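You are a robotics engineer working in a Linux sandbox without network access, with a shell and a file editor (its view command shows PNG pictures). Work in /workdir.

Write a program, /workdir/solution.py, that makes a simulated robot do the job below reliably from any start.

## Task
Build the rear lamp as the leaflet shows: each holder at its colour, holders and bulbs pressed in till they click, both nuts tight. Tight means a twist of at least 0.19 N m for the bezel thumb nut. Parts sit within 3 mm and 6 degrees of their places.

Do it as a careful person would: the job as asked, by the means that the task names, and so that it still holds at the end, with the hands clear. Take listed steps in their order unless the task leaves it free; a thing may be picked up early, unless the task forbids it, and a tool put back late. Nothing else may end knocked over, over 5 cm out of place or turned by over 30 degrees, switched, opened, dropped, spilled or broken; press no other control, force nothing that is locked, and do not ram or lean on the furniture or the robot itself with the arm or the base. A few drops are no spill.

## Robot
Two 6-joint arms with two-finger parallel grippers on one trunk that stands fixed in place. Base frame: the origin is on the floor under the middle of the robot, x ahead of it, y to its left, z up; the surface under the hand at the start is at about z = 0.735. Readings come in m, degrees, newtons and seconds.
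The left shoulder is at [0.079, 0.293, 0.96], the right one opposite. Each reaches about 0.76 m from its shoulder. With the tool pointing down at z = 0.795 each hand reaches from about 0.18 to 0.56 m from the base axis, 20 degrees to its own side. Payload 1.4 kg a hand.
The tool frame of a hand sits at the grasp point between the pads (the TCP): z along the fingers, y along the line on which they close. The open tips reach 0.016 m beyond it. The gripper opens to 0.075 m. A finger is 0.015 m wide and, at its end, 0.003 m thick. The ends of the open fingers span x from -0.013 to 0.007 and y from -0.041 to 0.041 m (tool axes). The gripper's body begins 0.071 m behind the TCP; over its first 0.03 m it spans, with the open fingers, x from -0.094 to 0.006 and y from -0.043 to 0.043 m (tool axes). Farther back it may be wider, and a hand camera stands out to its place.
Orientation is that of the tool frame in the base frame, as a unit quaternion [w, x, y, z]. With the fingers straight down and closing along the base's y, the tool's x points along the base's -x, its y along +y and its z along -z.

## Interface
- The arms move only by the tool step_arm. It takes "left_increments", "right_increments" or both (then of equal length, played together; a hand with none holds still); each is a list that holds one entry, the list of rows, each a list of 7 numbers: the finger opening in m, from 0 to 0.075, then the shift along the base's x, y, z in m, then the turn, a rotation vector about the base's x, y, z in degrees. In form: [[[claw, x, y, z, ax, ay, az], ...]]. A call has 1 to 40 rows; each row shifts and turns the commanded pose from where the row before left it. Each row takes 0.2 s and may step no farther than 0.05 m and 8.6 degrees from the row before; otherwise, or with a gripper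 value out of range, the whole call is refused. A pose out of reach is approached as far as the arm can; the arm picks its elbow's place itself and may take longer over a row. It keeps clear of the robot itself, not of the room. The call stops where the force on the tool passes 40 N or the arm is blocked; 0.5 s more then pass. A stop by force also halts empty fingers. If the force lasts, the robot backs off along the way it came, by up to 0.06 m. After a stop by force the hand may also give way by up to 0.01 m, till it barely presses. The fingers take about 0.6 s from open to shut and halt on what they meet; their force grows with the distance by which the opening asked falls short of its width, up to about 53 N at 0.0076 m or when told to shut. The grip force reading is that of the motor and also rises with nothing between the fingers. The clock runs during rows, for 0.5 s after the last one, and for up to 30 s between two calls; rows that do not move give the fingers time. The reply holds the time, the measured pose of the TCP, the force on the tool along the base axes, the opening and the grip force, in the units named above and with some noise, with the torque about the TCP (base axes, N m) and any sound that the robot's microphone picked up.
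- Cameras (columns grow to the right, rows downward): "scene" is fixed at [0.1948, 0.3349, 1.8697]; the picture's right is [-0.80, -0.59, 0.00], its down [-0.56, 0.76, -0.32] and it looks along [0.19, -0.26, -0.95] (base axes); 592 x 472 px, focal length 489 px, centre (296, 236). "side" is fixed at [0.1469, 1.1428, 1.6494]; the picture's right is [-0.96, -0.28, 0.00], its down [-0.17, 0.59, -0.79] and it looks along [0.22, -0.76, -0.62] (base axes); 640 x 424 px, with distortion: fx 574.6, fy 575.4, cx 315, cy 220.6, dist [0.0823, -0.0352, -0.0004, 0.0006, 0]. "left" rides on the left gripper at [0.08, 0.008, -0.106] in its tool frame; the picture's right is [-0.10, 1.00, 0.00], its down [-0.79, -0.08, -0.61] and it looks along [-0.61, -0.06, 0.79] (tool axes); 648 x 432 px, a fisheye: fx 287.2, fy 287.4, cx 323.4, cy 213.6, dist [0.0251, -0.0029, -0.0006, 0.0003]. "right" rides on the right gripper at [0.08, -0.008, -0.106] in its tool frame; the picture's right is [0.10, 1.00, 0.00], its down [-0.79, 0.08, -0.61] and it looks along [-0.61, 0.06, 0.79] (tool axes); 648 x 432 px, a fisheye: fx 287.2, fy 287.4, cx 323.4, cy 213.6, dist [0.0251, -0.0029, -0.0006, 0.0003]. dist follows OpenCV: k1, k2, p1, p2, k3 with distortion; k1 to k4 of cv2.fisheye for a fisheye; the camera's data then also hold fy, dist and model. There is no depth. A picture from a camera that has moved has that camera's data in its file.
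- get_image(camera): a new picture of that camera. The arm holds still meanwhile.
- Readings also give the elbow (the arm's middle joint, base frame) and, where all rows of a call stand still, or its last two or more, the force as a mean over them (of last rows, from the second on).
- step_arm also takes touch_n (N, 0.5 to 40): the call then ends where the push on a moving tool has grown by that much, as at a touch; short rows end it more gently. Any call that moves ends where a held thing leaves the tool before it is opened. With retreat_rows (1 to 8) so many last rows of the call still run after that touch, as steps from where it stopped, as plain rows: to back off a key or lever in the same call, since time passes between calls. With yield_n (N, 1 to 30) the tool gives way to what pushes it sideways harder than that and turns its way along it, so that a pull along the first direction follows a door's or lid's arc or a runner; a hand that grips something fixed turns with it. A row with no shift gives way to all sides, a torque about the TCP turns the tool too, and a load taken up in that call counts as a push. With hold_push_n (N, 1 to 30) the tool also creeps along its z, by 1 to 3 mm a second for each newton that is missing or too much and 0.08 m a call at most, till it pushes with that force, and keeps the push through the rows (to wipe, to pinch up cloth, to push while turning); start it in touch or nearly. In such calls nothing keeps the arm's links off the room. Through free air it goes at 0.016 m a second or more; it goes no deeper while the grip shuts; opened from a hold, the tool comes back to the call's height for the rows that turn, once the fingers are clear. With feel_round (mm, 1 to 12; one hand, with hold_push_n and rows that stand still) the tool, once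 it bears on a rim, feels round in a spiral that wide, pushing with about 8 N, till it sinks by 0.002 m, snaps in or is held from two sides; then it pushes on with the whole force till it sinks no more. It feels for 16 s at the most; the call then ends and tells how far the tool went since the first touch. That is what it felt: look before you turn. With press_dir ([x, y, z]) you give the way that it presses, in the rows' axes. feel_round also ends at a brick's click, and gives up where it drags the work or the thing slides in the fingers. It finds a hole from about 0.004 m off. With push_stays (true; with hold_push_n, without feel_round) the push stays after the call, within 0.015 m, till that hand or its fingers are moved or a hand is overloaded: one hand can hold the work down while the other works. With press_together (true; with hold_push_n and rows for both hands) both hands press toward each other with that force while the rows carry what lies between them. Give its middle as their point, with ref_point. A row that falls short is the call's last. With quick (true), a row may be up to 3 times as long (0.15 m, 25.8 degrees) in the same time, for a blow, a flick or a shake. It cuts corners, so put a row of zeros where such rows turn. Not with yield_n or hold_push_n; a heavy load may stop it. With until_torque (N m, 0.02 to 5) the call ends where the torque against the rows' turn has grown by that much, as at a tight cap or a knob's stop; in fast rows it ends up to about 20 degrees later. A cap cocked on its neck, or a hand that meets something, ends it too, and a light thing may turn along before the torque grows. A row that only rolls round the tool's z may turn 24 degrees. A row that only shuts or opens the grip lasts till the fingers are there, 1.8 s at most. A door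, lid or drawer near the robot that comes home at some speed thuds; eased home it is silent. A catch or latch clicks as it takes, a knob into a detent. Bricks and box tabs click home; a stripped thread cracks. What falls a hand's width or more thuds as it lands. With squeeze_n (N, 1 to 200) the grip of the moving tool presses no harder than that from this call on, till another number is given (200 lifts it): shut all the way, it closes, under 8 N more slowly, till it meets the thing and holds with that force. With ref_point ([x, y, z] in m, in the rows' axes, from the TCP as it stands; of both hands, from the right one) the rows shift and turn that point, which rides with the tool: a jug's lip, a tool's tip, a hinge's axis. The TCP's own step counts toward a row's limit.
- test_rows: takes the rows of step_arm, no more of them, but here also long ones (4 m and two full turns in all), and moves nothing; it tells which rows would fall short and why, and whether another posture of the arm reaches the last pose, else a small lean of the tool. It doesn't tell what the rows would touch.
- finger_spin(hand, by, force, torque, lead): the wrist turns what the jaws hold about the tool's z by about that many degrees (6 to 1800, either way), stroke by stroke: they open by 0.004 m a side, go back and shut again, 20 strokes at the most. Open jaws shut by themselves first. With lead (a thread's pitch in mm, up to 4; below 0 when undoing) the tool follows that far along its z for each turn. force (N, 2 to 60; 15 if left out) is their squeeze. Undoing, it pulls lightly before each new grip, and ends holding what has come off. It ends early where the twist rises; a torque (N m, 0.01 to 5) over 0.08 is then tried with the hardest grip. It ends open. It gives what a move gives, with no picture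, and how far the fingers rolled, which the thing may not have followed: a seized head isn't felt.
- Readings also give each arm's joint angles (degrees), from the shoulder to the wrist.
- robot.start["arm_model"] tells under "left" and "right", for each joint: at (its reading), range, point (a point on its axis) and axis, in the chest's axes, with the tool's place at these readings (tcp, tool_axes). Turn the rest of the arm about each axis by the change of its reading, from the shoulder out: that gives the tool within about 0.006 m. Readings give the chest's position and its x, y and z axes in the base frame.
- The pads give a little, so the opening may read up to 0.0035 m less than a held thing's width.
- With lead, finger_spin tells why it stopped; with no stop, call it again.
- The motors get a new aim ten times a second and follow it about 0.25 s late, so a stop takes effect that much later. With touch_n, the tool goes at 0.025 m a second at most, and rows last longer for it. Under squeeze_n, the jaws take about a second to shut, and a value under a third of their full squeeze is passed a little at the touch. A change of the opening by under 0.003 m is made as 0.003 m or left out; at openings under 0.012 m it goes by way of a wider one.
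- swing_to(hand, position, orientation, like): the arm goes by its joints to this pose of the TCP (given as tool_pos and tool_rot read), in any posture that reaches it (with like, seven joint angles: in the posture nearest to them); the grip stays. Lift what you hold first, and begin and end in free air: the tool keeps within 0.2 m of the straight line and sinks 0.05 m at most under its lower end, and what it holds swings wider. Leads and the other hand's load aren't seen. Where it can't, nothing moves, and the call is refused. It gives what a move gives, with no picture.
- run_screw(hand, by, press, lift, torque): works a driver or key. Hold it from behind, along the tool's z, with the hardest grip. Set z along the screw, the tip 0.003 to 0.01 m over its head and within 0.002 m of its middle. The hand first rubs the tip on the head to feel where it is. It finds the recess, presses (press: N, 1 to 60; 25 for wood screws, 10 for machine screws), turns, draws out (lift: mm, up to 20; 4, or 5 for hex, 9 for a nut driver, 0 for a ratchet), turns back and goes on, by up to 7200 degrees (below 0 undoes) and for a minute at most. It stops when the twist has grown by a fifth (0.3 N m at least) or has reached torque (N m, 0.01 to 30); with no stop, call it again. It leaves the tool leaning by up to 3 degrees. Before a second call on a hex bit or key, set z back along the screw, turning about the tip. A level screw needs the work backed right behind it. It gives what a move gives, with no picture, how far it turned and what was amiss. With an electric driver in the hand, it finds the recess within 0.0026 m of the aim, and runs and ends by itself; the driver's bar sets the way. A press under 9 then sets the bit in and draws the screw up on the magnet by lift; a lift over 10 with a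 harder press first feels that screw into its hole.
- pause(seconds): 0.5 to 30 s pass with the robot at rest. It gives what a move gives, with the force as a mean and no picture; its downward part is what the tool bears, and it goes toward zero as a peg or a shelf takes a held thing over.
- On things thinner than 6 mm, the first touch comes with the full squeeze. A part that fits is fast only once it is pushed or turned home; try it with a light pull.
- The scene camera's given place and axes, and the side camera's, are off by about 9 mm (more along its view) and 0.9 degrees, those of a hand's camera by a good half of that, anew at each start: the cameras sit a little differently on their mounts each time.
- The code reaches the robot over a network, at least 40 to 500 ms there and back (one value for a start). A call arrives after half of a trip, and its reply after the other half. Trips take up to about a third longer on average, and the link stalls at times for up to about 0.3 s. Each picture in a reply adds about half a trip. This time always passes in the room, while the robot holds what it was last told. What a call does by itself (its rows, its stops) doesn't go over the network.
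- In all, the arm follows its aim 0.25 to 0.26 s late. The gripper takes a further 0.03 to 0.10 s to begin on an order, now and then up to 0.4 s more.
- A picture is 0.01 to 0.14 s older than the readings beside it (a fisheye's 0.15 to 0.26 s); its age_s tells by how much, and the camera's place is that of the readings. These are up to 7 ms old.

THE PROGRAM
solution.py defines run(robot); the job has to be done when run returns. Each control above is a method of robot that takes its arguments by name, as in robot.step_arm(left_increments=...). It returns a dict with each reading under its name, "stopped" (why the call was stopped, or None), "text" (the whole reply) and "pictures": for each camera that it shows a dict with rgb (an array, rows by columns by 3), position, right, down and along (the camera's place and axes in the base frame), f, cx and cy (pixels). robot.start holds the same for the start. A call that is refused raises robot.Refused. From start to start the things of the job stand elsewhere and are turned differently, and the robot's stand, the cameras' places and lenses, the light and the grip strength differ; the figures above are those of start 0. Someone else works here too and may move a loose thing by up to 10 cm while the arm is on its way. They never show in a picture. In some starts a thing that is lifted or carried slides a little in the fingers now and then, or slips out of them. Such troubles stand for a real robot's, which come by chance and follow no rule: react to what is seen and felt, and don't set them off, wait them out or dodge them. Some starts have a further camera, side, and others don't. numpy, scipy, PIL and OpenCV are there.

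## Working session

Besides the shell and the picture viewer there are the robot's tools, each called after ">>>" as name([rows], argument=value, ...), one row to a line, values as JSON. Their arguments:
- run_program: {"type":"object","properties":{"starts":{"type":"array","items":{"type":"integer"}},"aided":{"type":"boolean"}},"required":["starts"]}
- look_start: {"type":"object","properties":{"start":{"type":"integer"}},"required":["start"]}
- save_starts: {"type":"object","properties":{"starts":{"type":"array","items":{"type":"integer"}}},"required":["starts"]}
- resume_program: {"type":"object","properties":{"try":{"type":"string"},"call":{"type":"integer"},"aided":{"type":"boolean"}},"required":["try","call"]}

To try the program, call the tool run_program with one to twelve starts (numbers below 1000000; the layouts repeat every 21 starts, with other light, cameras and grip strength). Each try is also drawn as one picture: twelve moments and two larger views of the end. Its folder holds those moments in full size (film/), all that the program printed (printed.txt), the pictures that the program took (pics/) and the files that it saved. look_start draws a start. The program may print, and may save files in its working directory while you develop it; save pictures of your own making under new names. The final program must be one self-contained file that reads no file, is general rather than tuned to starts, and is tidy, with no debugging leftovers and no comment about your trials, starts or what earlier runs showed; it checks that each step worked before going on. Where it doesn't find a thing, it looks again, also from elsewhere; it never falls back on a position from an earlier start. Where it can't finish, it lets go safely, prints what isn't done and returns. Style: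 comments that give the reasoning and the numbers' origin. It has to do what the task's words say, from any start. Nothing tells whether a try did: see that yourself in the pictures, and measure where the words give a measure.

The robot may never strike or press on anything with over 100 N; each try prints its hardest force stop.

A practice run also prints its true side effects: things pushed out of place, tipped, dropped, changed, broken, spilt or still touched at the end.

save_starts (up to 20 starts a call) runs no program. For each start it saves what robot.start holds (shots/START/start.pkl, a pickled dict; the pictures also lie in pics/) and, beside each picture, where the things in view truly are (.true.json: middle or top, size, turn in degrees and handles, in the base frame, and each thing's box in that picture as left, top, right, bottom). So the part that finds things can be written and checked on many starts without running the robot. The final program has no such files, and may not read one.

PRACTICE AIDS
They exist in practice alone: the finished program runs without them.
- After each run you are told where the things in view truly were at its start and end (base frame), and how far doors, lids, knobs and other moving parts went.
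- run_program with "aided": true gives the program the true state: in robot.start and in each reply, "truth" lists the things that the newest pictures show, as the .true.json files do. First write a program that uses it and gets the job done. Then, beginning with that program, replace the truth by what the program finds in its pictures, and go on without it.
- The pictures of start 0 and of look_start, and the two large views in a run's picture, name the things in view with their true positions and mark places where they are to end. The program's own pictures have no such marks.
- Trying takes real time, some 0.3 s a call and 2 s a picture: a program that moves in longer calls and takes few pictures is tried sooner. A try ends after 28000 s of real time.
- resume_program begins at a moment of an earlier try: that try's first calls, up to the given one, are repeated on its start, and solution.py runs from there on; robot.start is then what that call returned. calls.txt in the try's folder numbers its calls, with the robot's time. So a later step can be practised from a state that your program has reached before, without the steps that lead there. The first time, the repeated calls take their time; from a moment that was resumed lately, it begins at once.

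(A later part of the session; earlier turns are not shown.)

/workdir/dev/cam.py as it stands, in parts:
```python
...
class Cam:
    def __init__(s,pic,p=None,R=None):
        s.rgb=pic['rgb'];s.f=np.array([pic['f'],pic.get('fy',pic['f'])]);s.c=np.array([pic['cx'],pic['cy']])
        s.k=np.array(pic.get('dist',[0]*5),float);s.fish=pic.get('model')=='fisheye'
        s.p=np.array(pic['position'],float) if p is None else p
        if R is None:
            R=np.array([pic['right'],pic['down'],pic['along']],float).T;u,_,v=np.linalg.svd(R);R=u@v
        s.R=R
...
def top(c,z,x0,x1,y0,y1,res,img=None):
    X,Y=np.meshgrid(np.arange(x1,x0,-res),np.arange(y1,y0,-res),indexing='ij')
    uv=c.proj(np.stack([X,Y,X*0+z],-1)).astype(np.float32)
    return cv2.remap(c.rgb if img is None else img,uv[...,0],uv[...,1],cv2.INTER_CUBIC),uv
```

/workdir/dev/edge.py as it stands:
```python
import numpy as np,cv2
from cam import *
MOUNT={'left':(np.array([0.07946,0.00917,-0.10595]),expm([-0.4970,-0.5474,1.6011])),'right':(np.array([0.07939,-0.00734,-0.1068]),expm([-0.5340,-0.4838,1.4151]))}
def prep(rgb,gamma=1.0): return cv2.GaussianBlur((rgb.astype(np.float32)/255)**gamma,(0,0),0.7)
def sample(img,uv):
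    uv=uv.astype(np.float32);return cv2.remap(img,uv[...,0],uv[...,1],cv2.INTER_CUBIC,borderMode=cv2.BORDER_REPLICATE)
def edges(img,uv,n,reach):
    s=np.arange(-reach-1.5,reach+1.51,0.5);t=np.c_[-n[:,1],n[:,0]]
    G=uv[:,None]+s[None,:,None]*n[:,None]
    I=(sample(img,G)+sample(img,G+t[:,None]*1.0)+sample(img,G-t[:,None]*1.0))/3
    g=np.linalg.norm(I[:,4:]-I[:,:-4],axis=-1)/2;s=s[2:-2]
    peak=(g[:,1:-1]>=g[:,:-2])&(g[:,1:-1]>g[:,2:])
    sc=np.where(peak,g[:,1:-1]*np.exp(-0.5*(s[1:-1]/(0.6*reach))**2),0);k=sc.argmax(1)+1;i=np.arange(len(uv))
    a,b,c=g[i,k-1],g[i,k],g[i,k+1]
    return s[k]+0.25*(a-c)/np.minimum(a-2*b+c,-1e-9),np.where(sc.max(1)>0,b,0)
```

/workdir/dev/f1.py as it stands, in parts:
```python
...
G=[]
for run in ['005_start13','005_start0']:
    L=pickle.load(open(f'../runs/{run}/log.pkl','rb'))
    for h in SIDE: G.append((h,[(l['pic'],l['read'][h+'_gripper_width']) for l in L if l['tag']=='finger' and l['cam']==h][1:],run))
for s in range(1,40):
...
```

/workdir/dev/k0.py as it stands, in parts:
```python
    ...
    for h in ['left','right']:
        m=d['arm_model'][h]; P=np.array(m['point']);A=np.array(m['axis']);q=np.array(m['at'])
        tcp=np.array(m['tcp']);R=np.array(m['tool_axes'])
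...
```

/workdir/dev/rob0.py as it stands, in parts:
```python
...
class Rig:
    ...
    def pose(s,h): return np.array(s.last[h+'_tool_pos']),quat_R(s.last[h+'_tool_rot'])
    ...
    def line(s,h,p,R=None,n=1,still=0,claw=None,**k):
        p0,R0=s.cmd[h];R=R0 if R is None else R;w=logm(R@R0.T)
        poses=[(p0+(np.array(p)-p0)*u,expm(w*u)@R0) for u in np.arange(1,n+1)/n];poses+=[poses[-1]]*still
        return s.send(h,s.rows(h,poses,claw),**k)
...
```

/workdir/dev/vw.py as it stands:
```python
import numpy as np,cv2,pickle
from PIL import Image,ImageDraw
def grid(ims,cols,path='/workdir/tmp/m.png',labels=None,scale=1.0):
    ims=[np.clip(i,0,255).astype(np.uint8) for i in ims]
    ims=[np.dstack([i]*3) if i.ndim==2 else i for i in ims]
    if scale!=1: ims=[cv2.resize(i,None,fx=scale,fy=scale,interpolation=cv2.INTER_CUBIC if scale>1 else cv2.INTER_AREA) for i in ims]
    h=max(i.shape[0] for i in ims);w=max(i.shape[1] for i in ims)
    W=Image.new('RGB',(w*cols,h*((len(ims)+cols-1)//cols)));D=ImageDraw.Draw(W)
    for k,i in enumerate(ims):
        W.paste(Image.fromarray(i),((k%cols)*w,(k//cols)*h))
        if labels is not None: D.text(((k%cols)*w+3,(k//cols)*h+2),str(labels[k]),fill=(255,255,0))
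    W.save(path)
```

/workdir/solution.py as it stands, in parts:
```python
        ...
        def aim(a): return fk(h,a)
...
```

View /workdir/tmp/m.png

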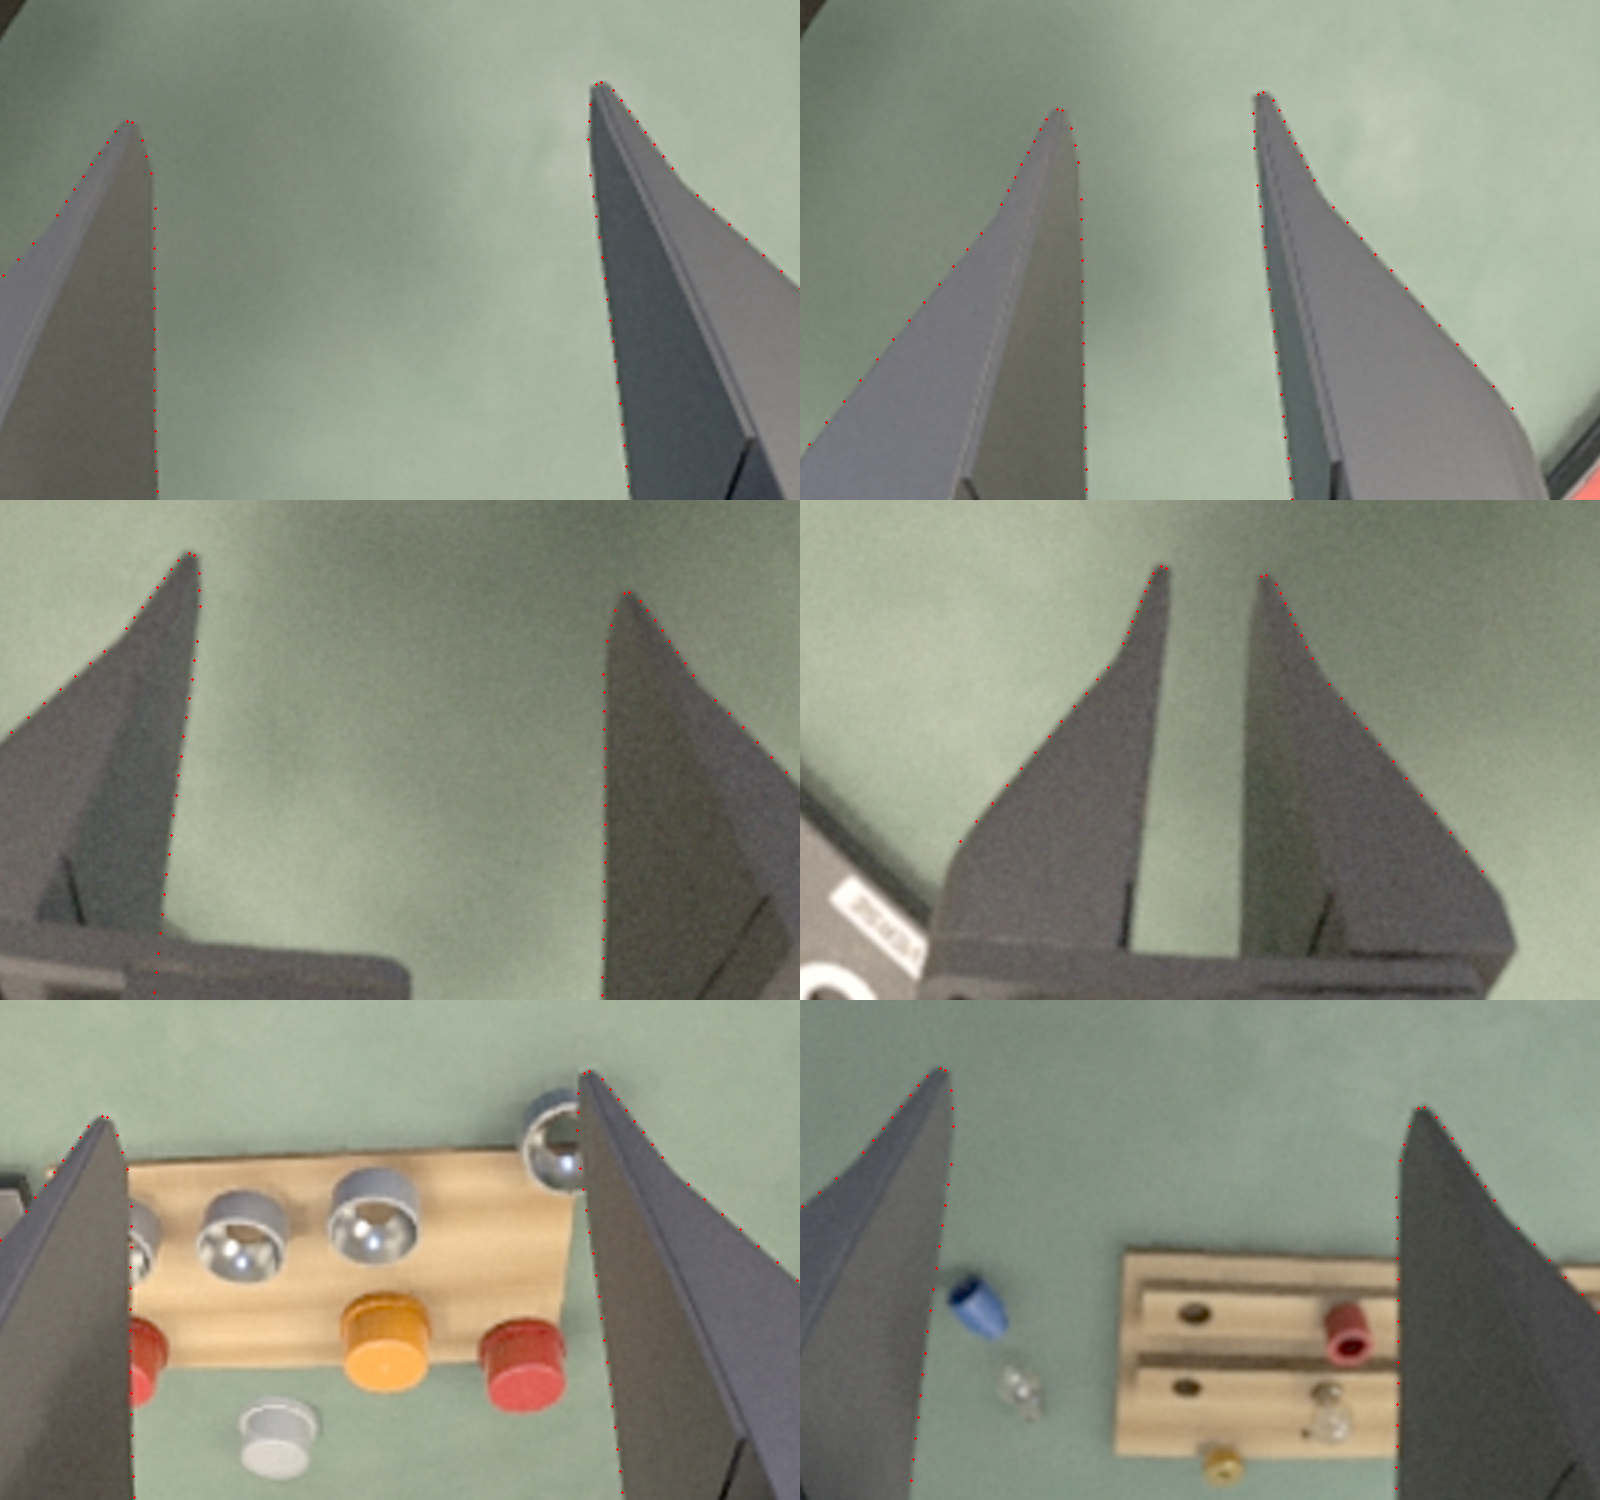

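```bash
cd /workdir/dev
cat > mos.py <<'E'
from vw import *;from cam import *
V,obs,X=pickle.load(open('../tmp/ba_005_start13.pkl','rb'));P,R,X,cnt,n=pickle.load(open('../tmp/ba1_005_start13.pkl','rb'))
masks={}
for h in SIDE:
    st=np.stack([l['pic']['rgb'].max(-1) for l in V if l['cam']==h]);m=np.percentile(st,80,axis=0)>95
    m=cv2.morphologyEx(m.astype(np.uint8),cv2.MORPH_OPEN,np.ones((9,9)));masks[h]=cv2.erode(m,np.ones((15,15)))
def mosaic(z,x0,x1,y0,y1,res):
    S=[]
    for i,l in enumerate(V):
        if cnt[i]<50: continue
        im,uv=top(Cam(l['pic'],P[i],R[i]),z,x0,x1,y0,y1,res);m=cv2.remap(masks[l['cam']],uv[...,0],uv[...,1],cv2.INTER_NEAREST)>0
        Xg,Yg=np.meshgrid(np.arange(x1,x0,-res),np.arange(y1,y0,-res),indexing='ij')
        w=m*(1/((Xg-P[i][0])**2+(Yg-P[i][1])**2+0.04))**3
        S.append((im*w[...,None].astype(np.float32),w))
    im=(sum(a for a,b in S)/(sum(b for a,b in S)[...,None]+1e-9));im=(255*(im/255)**0.75).astype(np.uint8).copy()
    for x in np.arange(np.ceil(x0*100),x1*100): 
        r=int(round((x1-x/100)/res));cv2.line(im,(0,r),(8,r),(255,255,0));
        if x%2==0: cv2.putText(im,'%d'%(x*10),(10,r+4),0,0.35,(255,255,0))
    for y in np.arange(np.ceil(y0*100),y1*100):
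        c=int(round((y1-y/100)/res));cv2.line(im,(c,0),(c,8),(255,255,0))
        if y%2==0: cv2.putText(im,'%d'%(y*10),(c-10,20),0,0.35,(255,255,0))
    return im
if __name__=='__main__':
    grid([mosaic(0.750,0.44,0.58,-0.12,0.28,0.00025),mosaic(0.764,0.57,0.70,-0.11,0.29,0.00025),mosaic(0.753,0.44,0.62,-0.50,-0.10,0.00025)],1)
E
python3 mos.py
```

```text
(no output)
```

View /workdir/tmp/m.png

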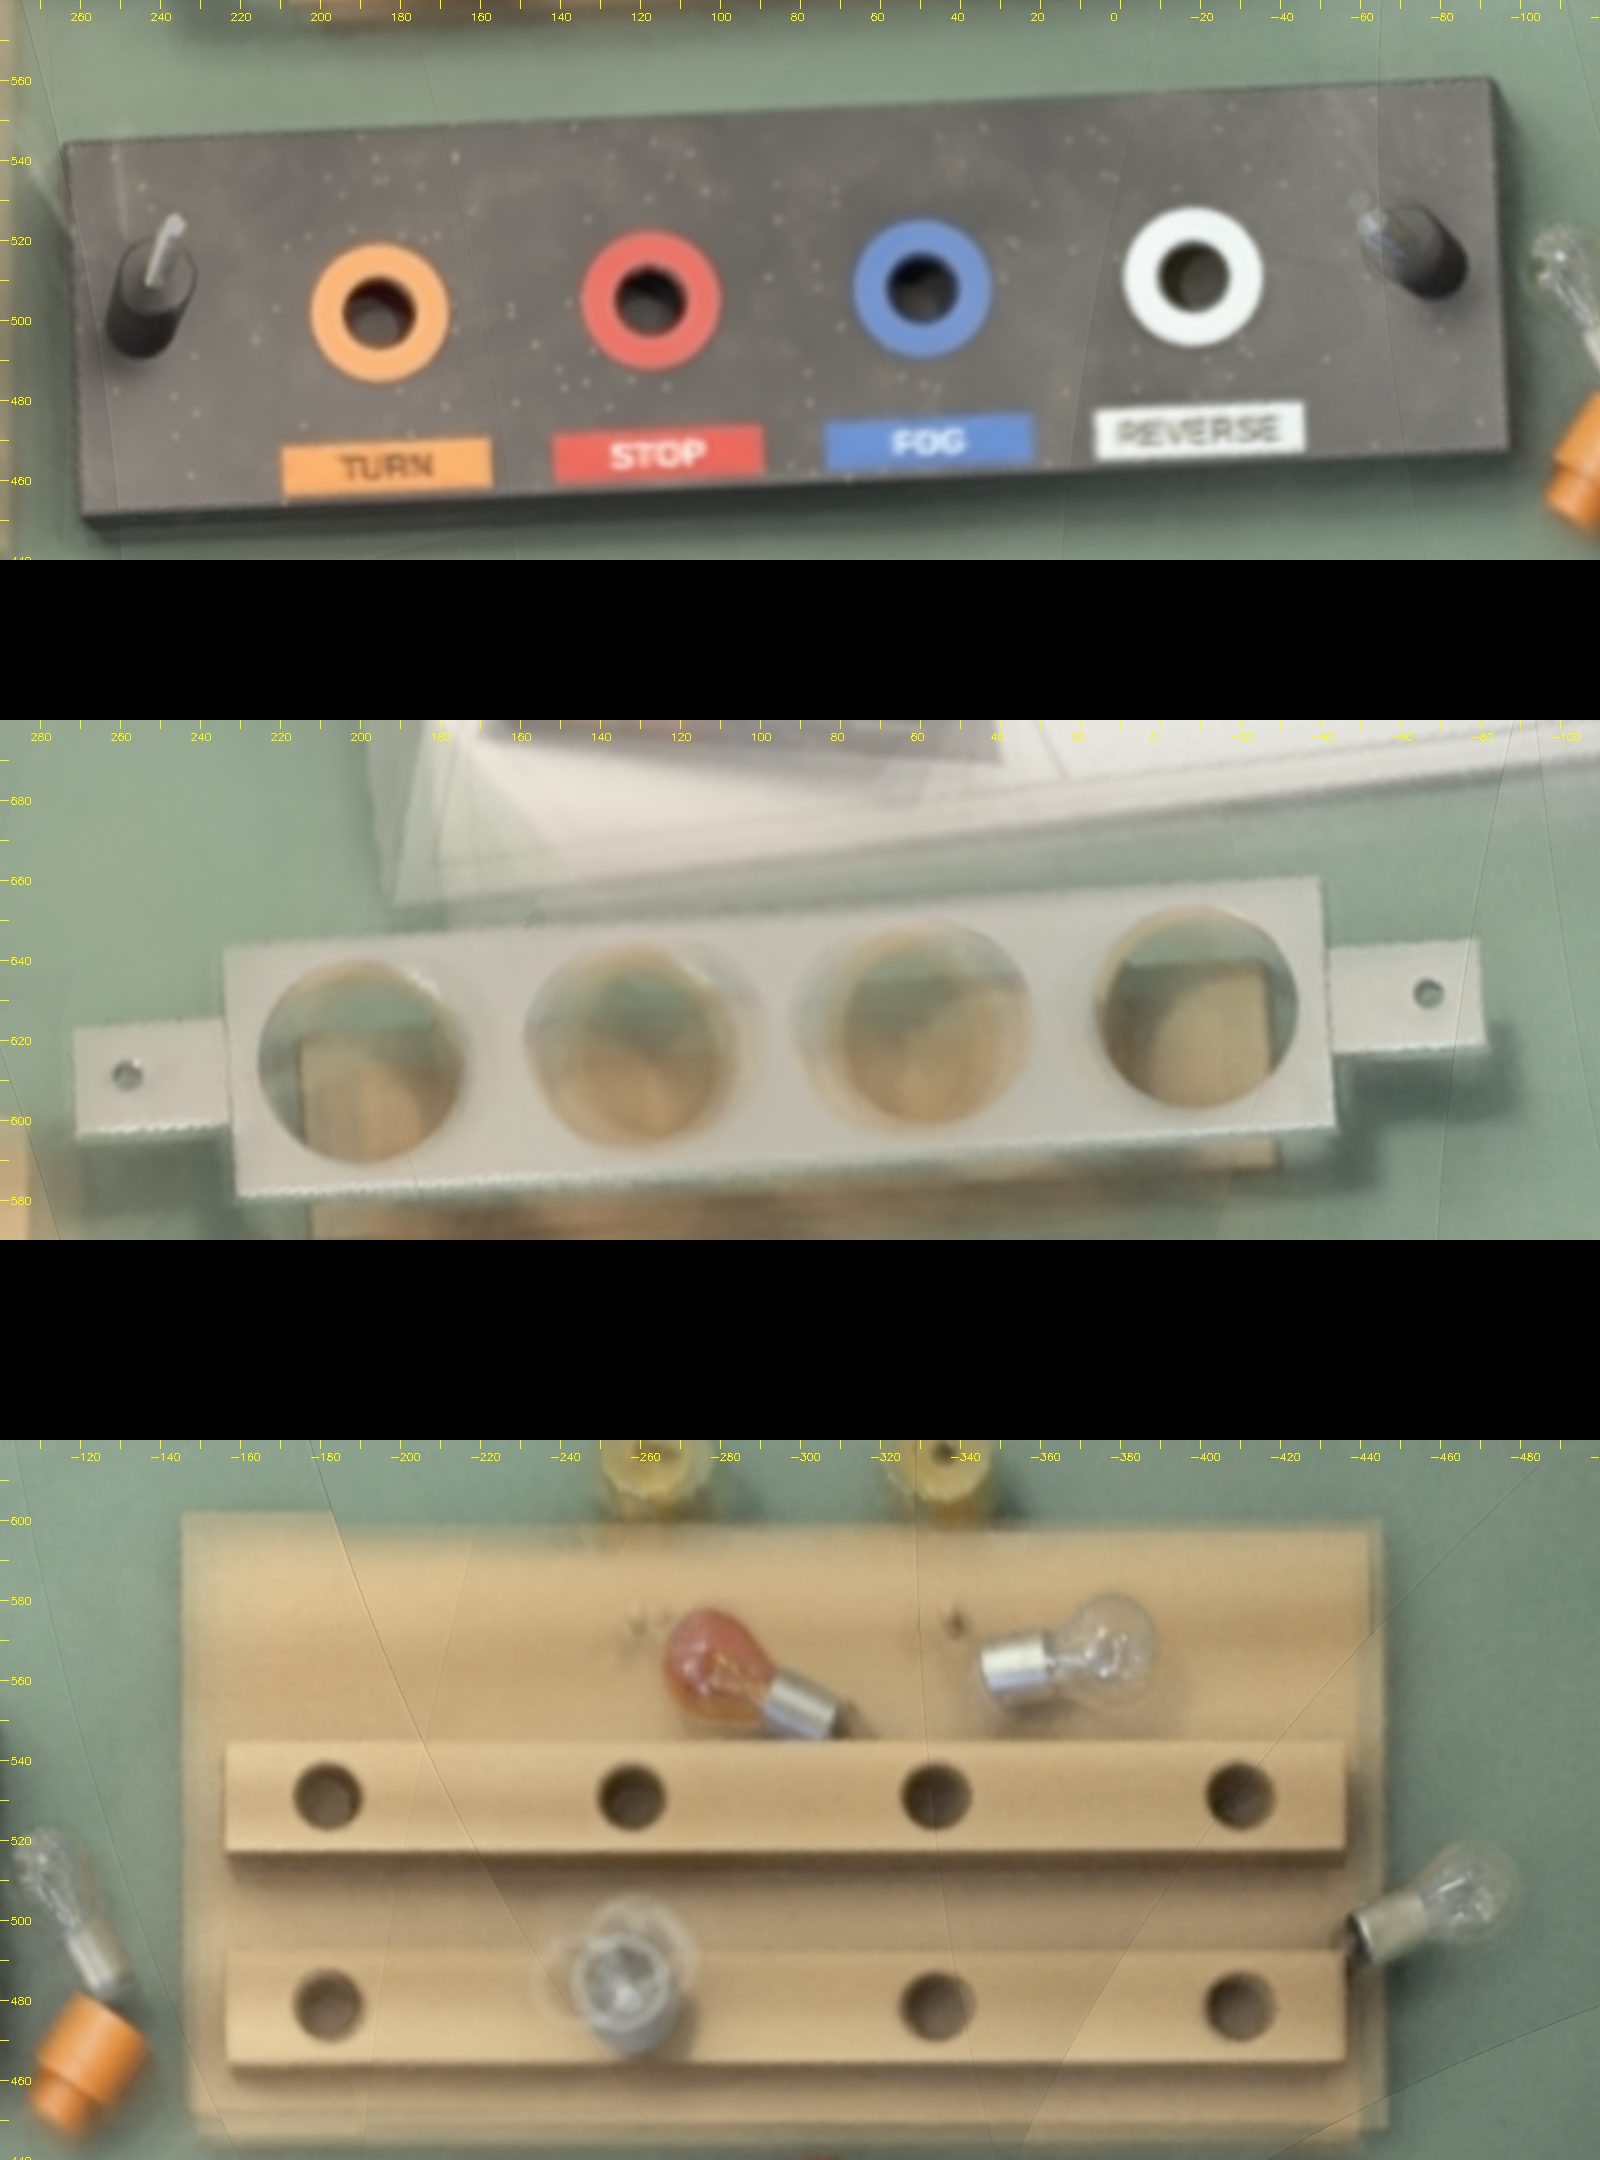

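```bash
mkdir -p /workdir/src; cd /workdir/src; cat > p1_arm.py <<'E'
import cv2
import numpy as np
import scipy.sparse
import scipy.sparse.linalg
from scipy import ndimage
from scipy.spatial.transform import Rotation

MM = 0.001
DEG = np.pi / 180
EX, EY, EZ = np.eye(3)
TABLE = 0.735                       # height of the work top (task sheet)
HANDS = ("left", "right")
SIDE = {"left": 1.0, "right": -1.0}


class Trouble(Exception):
    """A step did not work; the caller looks again and retries, or gives up."""


# ----------------------------------------------------------------------------------------------
# Geometry
# ----------------------------------------------------------------------------------------------

def unit(v):
    v = np.asarray(v, float)
    return v / (np.linalg.norm(v, axis=-1, keepdims=True) + 1e-12)


def turn(axis, angle):
    """Rotation matrices about the x (0), y (1) or z (2) axis, for an array of angles."""
    angle = np.asarray(angle, float)
    R = np.zeros(angle.shape + (3, 3))
    i, j = (axis + 1) % 3, (axis + 2) % 3
    R[..., axis, axis] = 1
    R[..., i, i] = R[..., j, j] = np.cos(angle)
    R[..., j, i] = np.sin(angle)
    R[..., i, j] = -np.sin(angle)
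    return R


def expm(v):
    return Rotation.from_rotvec(v).as_matrix()


def logm(R):
    return Rotation.from_matrix(R).as_rotvec()


def swing(a, b):
    """The shortest rotation that takes direction a to direction b."""
    axis = np.cross(a, b)
    if np.linalg.norm(axis) < 1e-9:
        axis = np.cross(a, EX if abs(a[0]) < 0.9 else EY)
    return expm(unit(axis) * angle_between(a, b))


def angle_between(a, b):
    return np.arctan2(np.linalg.norm(np.cross(a, b), axis=-1), np.sum(np.multiply(a, b), -1))


def wrap(angle):
    return (angle + np.pi) % (2 * np.pi) - np.pi


class Pose:
    """A rigid frame, or an array of them: origin p and axes as the columns of R."""

    def __init__(self, p=(0, 0, 0), R=np.eye(3)):
        self.p, self.R = np.array(p, float), np.array(R, float)

    def __matmul__(self, other):
        return Pose(self.p + (self.R @ other.p[..., None])[..., 0], self.R @ other.R)

    def __getitem__(self, index):
        return Pose(self.p[index], self.R[index])

    def inv(self):
        Rt = np.swapaxes(self.R, -1, -2)
        return Pose(-(Rt @ self.p[..., None])[..., 0], Rt)

    def out(self, points):
        """Points of this frame, in the outer frame."""
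        points = np.asarray(points, float) @ np.swapaxes(self.R, -1, -2)
        return points + (self.p if self.p.ndim == 1 else self.p[:, None])

    def into(self, points):
        return (np.asarray(points, float) - self.p) @ self.R

    def shifted(self, shift):
        return Pose(self.p + shift, self.R)

    def nudged(self, step):
        """Shifted by step[:3] and turned about its origin by step[3:], in outer axes."""
        return Pose(self.p + step[:3], expm(step[3:]) @ self.R)

    def minus(self, other):
        return np.r_[self.p - other.p, logm(self.R @ other.R.T)]

    @property
    def axis(self):
        return self.R[..., 2]

    @property
    def yaw(self):
        return np.arctan2(self.R[..., 1, 0], self.R[..., 0, 0])


def flat(x, y, z, yaw=0.0):
    return Pose([x, y, z], turn(2, yaw))


def grid(*axes):
    """Every combination of the given values, one to a row."""
    return np.stack(np.meshgrid(*axes, indexing="ij"), -1).reshape(-1, len(axes))


def span(half, step):
    n = int(round(half / step))
    return np.arange(-n, n + 1) * step


# ----------------------------------------------------------------------------------------------
# Arm: link lengths and ranges are those of robot.start["arm_model"], turned back to a square
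# posture. Both arms use the same signs here: yaw, three pitches, side swing, roll.
# ----------------------------------------------------------------------------------------------

SHOULDER_OUT, UPPER, FORE, FORE_SET, WRIST, HAND, CRANK = 0.02, 0.264, 0.245, 0.06, 0.074, 0.1663, 0.044
FORE_LENGTH, FORE_BEND = np.hypot(FORE, FORE_SET), np.arctan2(FORE_SET, FORE)
JOINT_LOW = np.array([-148, -88, 22, -88, -88, -118]) * DEG    # elbow: stay 8 degrees off straight
JOINT_HIGH = np.array([148, 118, 175, 88, 88, 118]) * DEG
DOWN = np.diag([-1.0, 1.0, -1.0])


def lean(heading, tilt):
    """Tool axes with a level closing line. The camera faces `heading`; a positive tilt swings
    the fingers that way and the camera down."""
    return turn(2, heading) @ turn(1, -np.asarray(tilt, float)) @ DOWN


class Arm:
    """Kinematics of one arm, and the map between what its motors read and where it truly is."""

    # Unknowns of the calibration: six joint zeros, shift and tilt of the shoulder, and the sag
    # of joints 2 to 5 (rad per N m of gravity torque).
    ERROR_MEAN = np.r_[np.zeros(11), np.array([0.08, 0.08, 0.45, 0.45]) * DEG]
    ERROR_SD = np.r_[np.array([1, 1, 1, 3, 3, 2]) * DEG, [8 * MM] * 3, [0.7 * DEG] * 2,
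                     np.array([0.08, 0.08, 0.3, 0.3]) * DEG]
    PLAY = np.array([0, 0, 0, 0.12, 0.12, 0]) * DEG     # gear play, taken up by the hand's weight
    WIND_UP = 0.25          # a link trails its motor by this share of the motor's own lag

    def __init__(self, hand):
        self.hand = hand
        self.base = np.array([0.06, 0.3 * SIDE[hand], 0.96])
        self.error = self.ERROR_MEAN.copy()

    def chain(self, q):
        """Tool pose, and a point and the direction of each joint axis."""
        q = np.asarray(q, float)
        R1 = turn(2, q[..., 0])
        R2 = R1 @ turn(1, q[..., 1])
        R3 = R2 @ turn(1, q[..., 2] - np.pi / 2)
        R4 = R3 @ turn(1, q[..., 3] - np.pi / 2)
        R5 = R4 @ turn(0, q[..., 4])
        R = R5 @ turn(2, q[..., 5]) @ DOWN
        shoulder = self.base + R1[..., 0] * SHOULDER_OUT
        elbow = shoulder + R2[..., 2] * UPPER
        wrist = elbow + R3[..., 0] * FORE + R3[..., 2] * FORE_SET
        cross = wrist - R4[..., 2] * WRIST
        tcp = cross + R[..., 0] * CRANK + R[..., 2] * HAND
        points = np.stack([self.base + 0 * tcp, shoulder, elbow, wrist, cross, cross], -2)
        axes = np.stack([R1[..., 2], R1[..., 1], R1[..., 1], R1[..., 1], R4[..., 0], R5[..., 2]], -2)
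        return Pose(tcp, R), points, axes

    def forward(self, q):
        return self.chain(q)[0]

    def inverse(self, pose):
        """Joint angles for a tool pose. The last two axes cross in the arm's upright plane,
        which gives the first joint; the rest is a plane two-link problem."""
        w = pose.p - pose.R[..., 0] * CRANK - pose.R[..., 2] * HAND - self.base
        yaw = np.arctan2(w[..., 1], w[..., 0])
        M = turn(2, -yaw) @ pose.R @ DOWN
        pitch = np.arctan2(M[..., 0, 2], M[..., 2, 2])
        r = np.hypot(w[..., 0], w[..., 1]) - SHOULDER_OUT + WRIST * np.sin(pitch)
        z = w[..., 2] + WRIST * np.cos(pitch)
        bend = np.arccos(np.clip((r * r + z * z - UPPER ** 2 - FORE_LENGTH ** 2) / (2 * UPPER * FORE_LENGTH), -1, 1))
        lift = np.arctan2(r, z) - np.arctan2(FORE_LENGTH * np.sin(bend), UPPER + FORE_LENGTH * np.cos(bend))
        elbow = bend + FORE_BEND
        return np.stack([yaw, lift, elbow, pitch + np.pi - lift - elbow,
                         -np.arcsin(np.clip(M[..., 1, 2], -1, 1)), np.arctan2(M[..., 1, 0], M[..., 1, 1])], -1)

    def gravity(self, q):
        """Rough gravity torques (N m); only their shape matters, the calibration scales them."""
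        tool, points, axes = self.chain(q)
        middles = [(points[..., j, :] + points[..., j + 1, :]) / 2 for j in (1, 2, 3)]
        middles += [points[..., 4, :] + tool.axis * 0.02, points[..., 4, :] + tool.axis * 0.09 + tool.R[..., 0] * 0.01]
        torque = np.zeros(np.shape(q))
        for link, (middle, kg) in enumerate(zip(middles, (1.2, 0.9, 0.45, 0.4, 0.55)), 1):
            moment = np.cross(middle[..., None, :] - points, -9.81 * kg * EZ)
            torque[..., :link + 1] += np.sum(moment * axes, -1)[..., :link + 1]
        return torque

    def bend(self, q, error):
        torque = self.gravity(q)
        return error[:6] + np.r_[0, error[11:15], 0] * torque + self.PLAY * np.tanh(torque / 0.05)

    def stand(self, error):
        R = expm(np.r_[error[9:11], 0])
        return Pose(self.base + error[6:9] - R @ self.base, R)

    def true_pose(self, q, lag=0.0, error=None):
        """Where the tool is when the motors read q and are `lag` short of their aim."""
        error = self.error if error is None else error
        return self.stand(error) @ self.forward(q + self.bend(q, error) - self.WIND_UP * lag)

    def joints_for(self, pose):
        """The motor readings at which the tool truly is at this pose."""
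        q = self.inverse(self.stand(self.error).inv() @ pose)
        return q - self.bend(q - self.error[:6], self.error)

    def room(self, pose):
        """Angle left to the nearest joint limit at this pose; negative when out of reach."""
        q = self.joints_for(pose)
        straight = q[..., 2] + self.error[2] < JOINT_LOW[2]
        return np.where(straight, -1.0, np.minimum(q - JOINT_LOW, JOINT_HIGH - q).min(-1))

    def bearing(self, point):
        return np.arctan2(point[..., 1] - self.base[1], point[..., 0] - self.base[0])

    def distance(self, point):
        return np.linalg.norm((point - self.base)[..., :2], axis=-1)


E
cat > p2_view.py <<'E'
# ----------------------------------------------------------------------------------------------
# Hand-camera pictures
# ----------------------------------------------------------------------------------------------

# Corners of a finger in the tool frame, y counted from its pad, measured from hand-camera
# pictures at several openings: tip inside, tip outside, knee, shoulder, heel of the tip, and a
# point far up the sloping back edge.
FINGER = np.array([[6.02, 0, 15.3], [6.66, 2.63, 15.5], [6.67, 7.49, -11.8], [6.65, 24.77, -53.2],
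                   [-6.74, -0.26, 13.7], [-54.55, 2.43, -41.2]]) * MM
FINGER_EDGES = ((0, 1, 2), (1, 2, 8), (2, 3, 12), (0, 4, 3), (4, 5, 16))     # from, to, samples
# The camera's place on the tool as the robot reckons it (from its own readings).
RECKONED_MOUNT = {"left": Pose([0.07946, 0.00917, -0.10595], expm([-0.4970, -0.5474, 1.6011])),
                  "right": Pose([0.07939, -0.00734, -0.10680], expm([-0.5340, -0.4838, 1.4151]))}


def sample(image, uv, how=cv2.INTER_LINEAR):
    """Image values at an array of pixel positions."""
    shape, n = uv.shape[:-1], uv[..., 0].size
    rows = -(-max(n, 1) // 1024)                  # cv2.remap takes only so many rows and columns
    where = np.zeros((rows * 1024, 2), np.float32)
    where[:n] = uv.reshape(-1, 2)
    values = cv2.remap(image, where.reshape(rows, 1024, 2), None, how, borderMode=cv2.BORDER_REPLICATE)
    return values.reshape(rows * 1024, -1)[:n].reshape(shape + image.shape[2:])


class View:
    """One fisheye picture with the poses of its camera and of the tool that carries it."""

    def __init__(self, picture, arm, mount, opening, aim):
        self.arm, self.mount, self.opening = arm, mount, opening
        self.rgb = picture["rgb"]
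        self.focal = np.array([picture["f"], picture.get("fy", picture["f"])])
        self.centre = np.array([picture["cx"], picture["cy"]])
        self.dist = np.array(picture["dist"], float)
        u, _, vt = np.linalg.svd(np.array([picture["right"], picture["down"], picture["along"]], float).T)
        self.q = arm.inverse(Pose(picture["position"], u @ vt) @ RECKONED_MOUNT[arm.hand].inv())
        self.lag = aim - self.q
        self.cache = {}
        self.put(arm.true_pose(self.q, self.lag))

    def put(self, tool):
        self.tool, self.camera = tool, tool @ self.mount

    def pixel(self, local):
        """Pixels of points given in the camera's own frame (OpenCV's fisheye model)."""
        r = np.hypot(local[..., 0], local[..., 1]) + 1e-12
        angle = np.arctan2(r, local[..., 2])
        bent = angle * (1 + angle ** 2 * np.polyval(self.dist[::-1], angle ** 2))
        return local[..., :2] * (bent / r)[..., None] * self.focal + self.centre

    def project(self, points):
        return self.pixel(self.camera.into(points))

    def ray(self, uv):
        d = (uv - self.centre) / self.focal
        angle = bent = np.linalg.norm(d, axis=-1) + 1e-12
        for _ in range(5):
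            angle = bent / (1 + angle ** 2 * np.polyval(self.dist[::-1], angle ** 2))
        return np.concatenate([d * (np.sin(angle) / bent)[..., None], np.cos(angle)[..., None]], -1) @ self.camera.R.T

    def on_level(self, uv, z):
        d = self.ray(uv)
        return self.camera.p + d * ((z - self.camera.p[2]) / np.minimum(d[..., 2], -1e-3))[..., None]

    def in_picture(self, points, border=6):
        uv = self.project(points)
        size = np.array(self.rgb.shape[1::-1])
        disc = np.linalg.norm(uv - self.centre, axis=-1) < 0.485 * size[0] - border      # the lens's round image
        return disc & np.all((uv > border) & (uv < size - 1 - border), -1)

    def behind_hand(self, points, margin=1.5 * MM):
        """Whether the sight line passes the gripper's front face or a finger's inner face."""
        eye = self.mount.p
        d = self.tool.into(points) - eye
        half = self.opening / 2
        with np.errstate(divide="ignore", invalid="ignore"):
            t = (FINGER[1, 0] - eye[0]) / d[..., 0]
            y, z = np.abs(eye[1] + t * d[..., 1]) - half, eye[2] + t * d[..., 2]
            thick = np.interp(-z, [-FINGER[1, 2], -FINGER[2, 2], -FINGER[3, 2], 0.062], [*FINGER[1:4, 1], 0.029])
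            finger = (y > -margin) & (y < thick + margin) & (z < FINGER[1, 2] + margin)
            body = (z < -0.057 + margin) & (y + half < np.maximum(0.05, half + 0.032))
            hidden = (t > 0) & (t < 1) & (finger | body)
            t = (np.sign(d[..., 1]) * max(half - margin / 2, 0) - eye[1]) / d[..., 1]
            x, z = eye[0] + t * d[..., 0], eye[2] + t * d[..., 2]
            back = np.interp(-z, [-FINGER[4, 2], 0.08], [FINGER[4, 0], -0.088])
            hidden |= (t > 0) & (t < 1) & (x < FINGER[1, 0]) & (x > back - margin) & (z < FINGER[1, 2] + margin)
        return hidden

    def sees(self, points, margin=1.5 * MM):
        return self.in_picture(points) & ~self.behind_hand(points, margin)

    @property
    def smooth(self):
        if "smooth" not in self.cache:
            self.cache["smooth"] = cv2.GaussianBlur(self.rgb.astype(np.float32) / 255, (0, 0), 0.7)
        return self.cache["smooth"]

    def across(self, points, tangents):
        """Pixels of edge points, and the unit normals of those edges in the picture."""
        uv = self.project(points)
        t = unit(self.project(points + 1e-4 * unit(tangents)) - uv)
        return uv, np.stack([t[:, 1], -t[:, 0]], -1)

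    def find_edges(self, uv, normal, reach):
        """Offset (pixels, along the normal) and contrast of the best edge near each point."""
        s = span(reach + 1.5, 0.5)
        side = np.stack([-normal[:, 1], normal[:, 0]], -1)[:, None]
        line = uv[:, None] + s[:, None] * normal[:, None]
        colour = sample(self.smooth, np.stack([line - 1.2 * side, line, line + 1.2 * side]), cv2.INTER_CUBIC).mean(0)
        slope = np.linalg.norm(colour[:, 4:] - colour[:, :-4], axis=-1) / 2
        contrast = slope / (0.15 + colour[:, 2:-2].max(-1))         # the same in sun and shade
        s = s[2:-2]
        peak = (slope[:, 1:-1] >= slope[:, :-2]) & (slope[:, 1:-1] > slope[:, 2:])
        merit = peak * np.sqrt(contrast[:, 1:-1]) * np.exp(-0.5 * (s[1:-1] / (0.6 * reach)) ** 2)
        k, rows = merit.argmax(1) + 1, np.arange(len(uv))
        a, b, c = slope[rows, k - 1], slope[rows, k], slope[rows, k + 1]
        offset = s[k] + np.clip(0.25 * (a - c) / np.minimum(a - 2 * b + c, -1e-9), -0.5, 0.5)
        return offset, contrast[rows, k] * (merit.max(1) > 0)

    def edge_maps(self):
        """For 8 edge directions, how clearly each pixel lies near such an edge (0 to 1)."""
        if "edges" not in self.cache:
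            image = cv2.GaussianBlur(self.smooth, (0, 0), 0.8)
            scale = 8 * (0.15 + image.max(-1, keepdims=True))
            gx, gy = cv2.Sobel(image, -1, 1, 0) / scale, cv2.Sobel(image, -1, 0, 1) / scale
            xx, xy, yy = (cv2.GaussianBlur((a * b).sum(-1), (0, 0), 0.8) for a, b in ((gx, gx), (gx, gy), (gy, gy)))
            maps = []
            for angle in np.arange(8) * np.pi / 8:
                along = (xx - yy) * np.float32(np.cos(2 * angle)) + 2 * xy * np.float32(np.sin(2 * angle))
                clear = np.maximum(along, 0) ** 2 / ((xx + yy + 1e-9) * (xx + yy + 0.03 ** 2))
                maps.append(cv2.GaussianBlur(clear, (0, 0), 0.7))
            self.cache["edges"] = (np.stack(maps) * 255).astype(np.uint8)
        return self.cache["edges"]

    def edge_support(self, uv, normal):
        maps = self.edge_maps()
        way = np.round(np.arctan2(normal[..., 1], normal[..., 0]) * 8 / np.pi).astype(int) % 8
        col = np.clip(uv[..., 0] + 0.5, 0, maps.shape[2] - 1).astype(int)
        row = np.clip(uv[..., 1] + 0.5, 0, maps.shape[1] - 1).astype(int)
        return maps[way, row, col] / np.float32(255)


def finger_outline(opening):
    """Points and tangents of both fingers' outline in the tool frame."""
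    points, tangents = [], []
    for a, b, n in FINGER_EDGES[:5 if opening > 0.035 else 3]:      # nearly shut, the back edges are hidden
        points.append(np.linspace(FINGER[a], FINGER[b], n + 2)[1:-1] + EY * opening / 2)
        tangents.append(np.tile(FINGER[b] - FINGER[a], (n, 1)))
    points, tangents, mirror = np.concatenate(points), np.concatenate(tangents), [1, -1, 1]
    return np.r_[points, points * mirror], np.r_[tangents, tangents * mirror]


def edge_weight(offset, contrast, reach):
    """Faint edges and edges far from the model count less; a clear one is good to 0.4 px."""
    return np.clip(contrast / 0.05, 0, 1) ** 2 / (1 + (offset / (0.25 * reach)) ** 2) ** 2 / 0.4 ** 2


def pose_jacobian(view, points, uv, normal, origin):
    """How edge points move along their normals (pixels) as their body shifts and turns."""
    J = np.stack([np.sum((view.project(points + 1e-6 * e) - uv) * normal, -1) / 1e-6 for e in np.eye(3)], -1)
    return np.c_[J, np.cross(points - origin, J)]


def calibrate_mount(views):
    """The camera's true place on the tool, from the fingers' outline at several openings.
    The task sheet puts it about 5 mm and half a degree off the reckoned one."""
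    reckoned = RECKONED_MOUNT[views[0].arm.hand]
    shifts = grid(span(0.018, 0.001), span(0.018, 0.001), span(0.024, 0.002)) @ reckoned.R.T
    support = np.zeros(len(shifts))
    for view in views:
        view.mount = reckoned
        view.put(Pose())
        points, tangents = (a[::2] for a in finger_outline(view.opening))
        support += view.edge_support(view.project(points - shifts[:, None]), view.across(points, tangents)[1]).mean(1)
    hand = Pose(-shifts[support.argmax()])             # moving the hand is the same as moving the camera back
    centre = Pose(reckoned.p)
    prior = np.r_[[6 * MM] * 3, [0.4 * DEG] * 3] ** -2.0
    for reach in (4, 4, 3, 2, 2, 2):
        H, b, found = np.diag(prior), -prior * (hand @ centre).minus(centre), []
        for view in views:
            points, tangents = finger_outline(view.opening)
            points = hand.out(points)
            uv, normal = view.across(points, tangents)
            offset, contrast = view.find_edges(uv, normal, reach)
            J, w = pose_jacobian(view, points, uv, normal, hand.out(centre.p)), edge_weight(offset, contrast, reach)
            H, b = H + J.T @ (J * w[:, None]), b + J.T @ (w * offset)
            found.append((np.abs(offset) < 0.7) & (contrast > 0.03))
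        hand = (hand @ centre).nudged(np.linalg.solve(H, b)) @ centre.inv()
    return hand.inv() @ reckoned, np.concatenate(found).mean()


E
cat > /workdir/dev/build.py <<'E'
import glob,sys
def source(): return ''.join(open(f).read() for f in sorted(glob.glob('/workdir/src/p*.py')))
if __name__=='__main__':
    open('/workdir/dev/S.py','w').write(source())
    if len(sys.argv)>1: open('/workdir/solution.py','w').write(source().rstrip()+'\n')
E
cd ../dev; python3 build.py; cat > t1.py <<'E'
from S import *;from vw import pickle,grid as show
np.set_printoptions(precision=2,suppress=True,linewidth=200)
def mkview(l,arms,mounts):
    h=l['cam'];return View(l['pic'],arms[h],mounts[h],l['read'][h+'_gripper_width'],arms[h].inverse(Pose(*l['cmd'][h])))
if __name__=='__main__':
  ims=[]
  for run in ['005_start13','005_start0']:
    L=pickle.load(open(f'../runs/{run}/log.pkl','rb'));arms={h:Arm(h) for h in HANDS}
    for h in HANDS:
        F=[mkview(l,arms,RECKONED_MOUNT) for l in L if l['tag']=='finger' and l['cam']==h]
        for ix in [(6,2,5),(0,3),(1,4)]:
            m,f=calibrate_mount([F[i] for i in ix]);d=m.minus(RECKONED_MOUNT[h]);print(run,h,d[:3]*1000,d[3:]/DEG,f,m.into([0,0,0.01])*1000)
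        v=F[0 if h=='left' else 3];v.mount=m;v.put(Pose())
        uv=grid(np.arange(648),np.arange(432)).astype(float);ok=v.sees(v.camera.p+v.ray(uv)*0.4).reshape(648,432).T
        im=(255*(v.rgb/255)**.6);im[~ok,2]+=60;ims.append(im)
  show(ims,2)
E
python3 t1.py
```

```text
005_start13 left [-0.08  2.48  4.11] [-0.17 -0.51 -0.19] 0.7163461538461539 [ -4.62  -6.32 137.42]
005_start13 left [-0.13  1.53  3.59] [-0.44 -0.38 -0.48] 0.9682539682539683 [ -4.58  -6.39 137.73]
005_start13 left [-0.13  1.53  3.6 ] [-0.43 -0.38 -0.48] 0.9920634920634921 [ -4.57  -6.38 137.73]
005_start13 right [-2.21 -1.92  2.66] [0.54 0.06 0.63] 0.44711538461538464 [  3.56  -8.19 137.8 ]
005_start13 right [-1.31 -3.03  1.79] [ 0.38 -0.56  0.4 ] 0.9682539682539683 [  4.08  -9.47 139.02]
005_start13 right [-1.3  -2.97  1.84] [ 0.4  -0.57  0.42] 0.9682539682539683 [  4.08  -9.46 138.98]
005_start0 left [0.93 0.92 2.12] [ 0.57 -0.94  1.26] 0.6826923076923077 [  0.45  -8.09 139.48]
005_start0 left [ 0.36 -1.08  0.97] [-0.08 -0.51  0.8 ] 0.9682539682539683 [  0.52  -8.22 139.96]
005_start0 left [ 0.25 -1.13  0.44] [-0.07 -0.35  0.77] 0.9523809523809523 [  0.56  -8.23 140.33]
005_start0 right [ 1.34 -5.36 -7.7 ] [-0.45 -0.34 -0.37] 0.7403846153846154 [  3.3  -12.72 148.35]
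005_start0 right [ 1.38 -5.38 -7.78] [-0.43 -0.33 -0.39] 0.9523809523809523 [  3.32 -12.7  148.43]
005_start0 right [ 1.46 -5.48 -8.02] [-0.5  -0.32 -0.39] 0.9841269841269841 [  3.27 -12.79 148.68]
```

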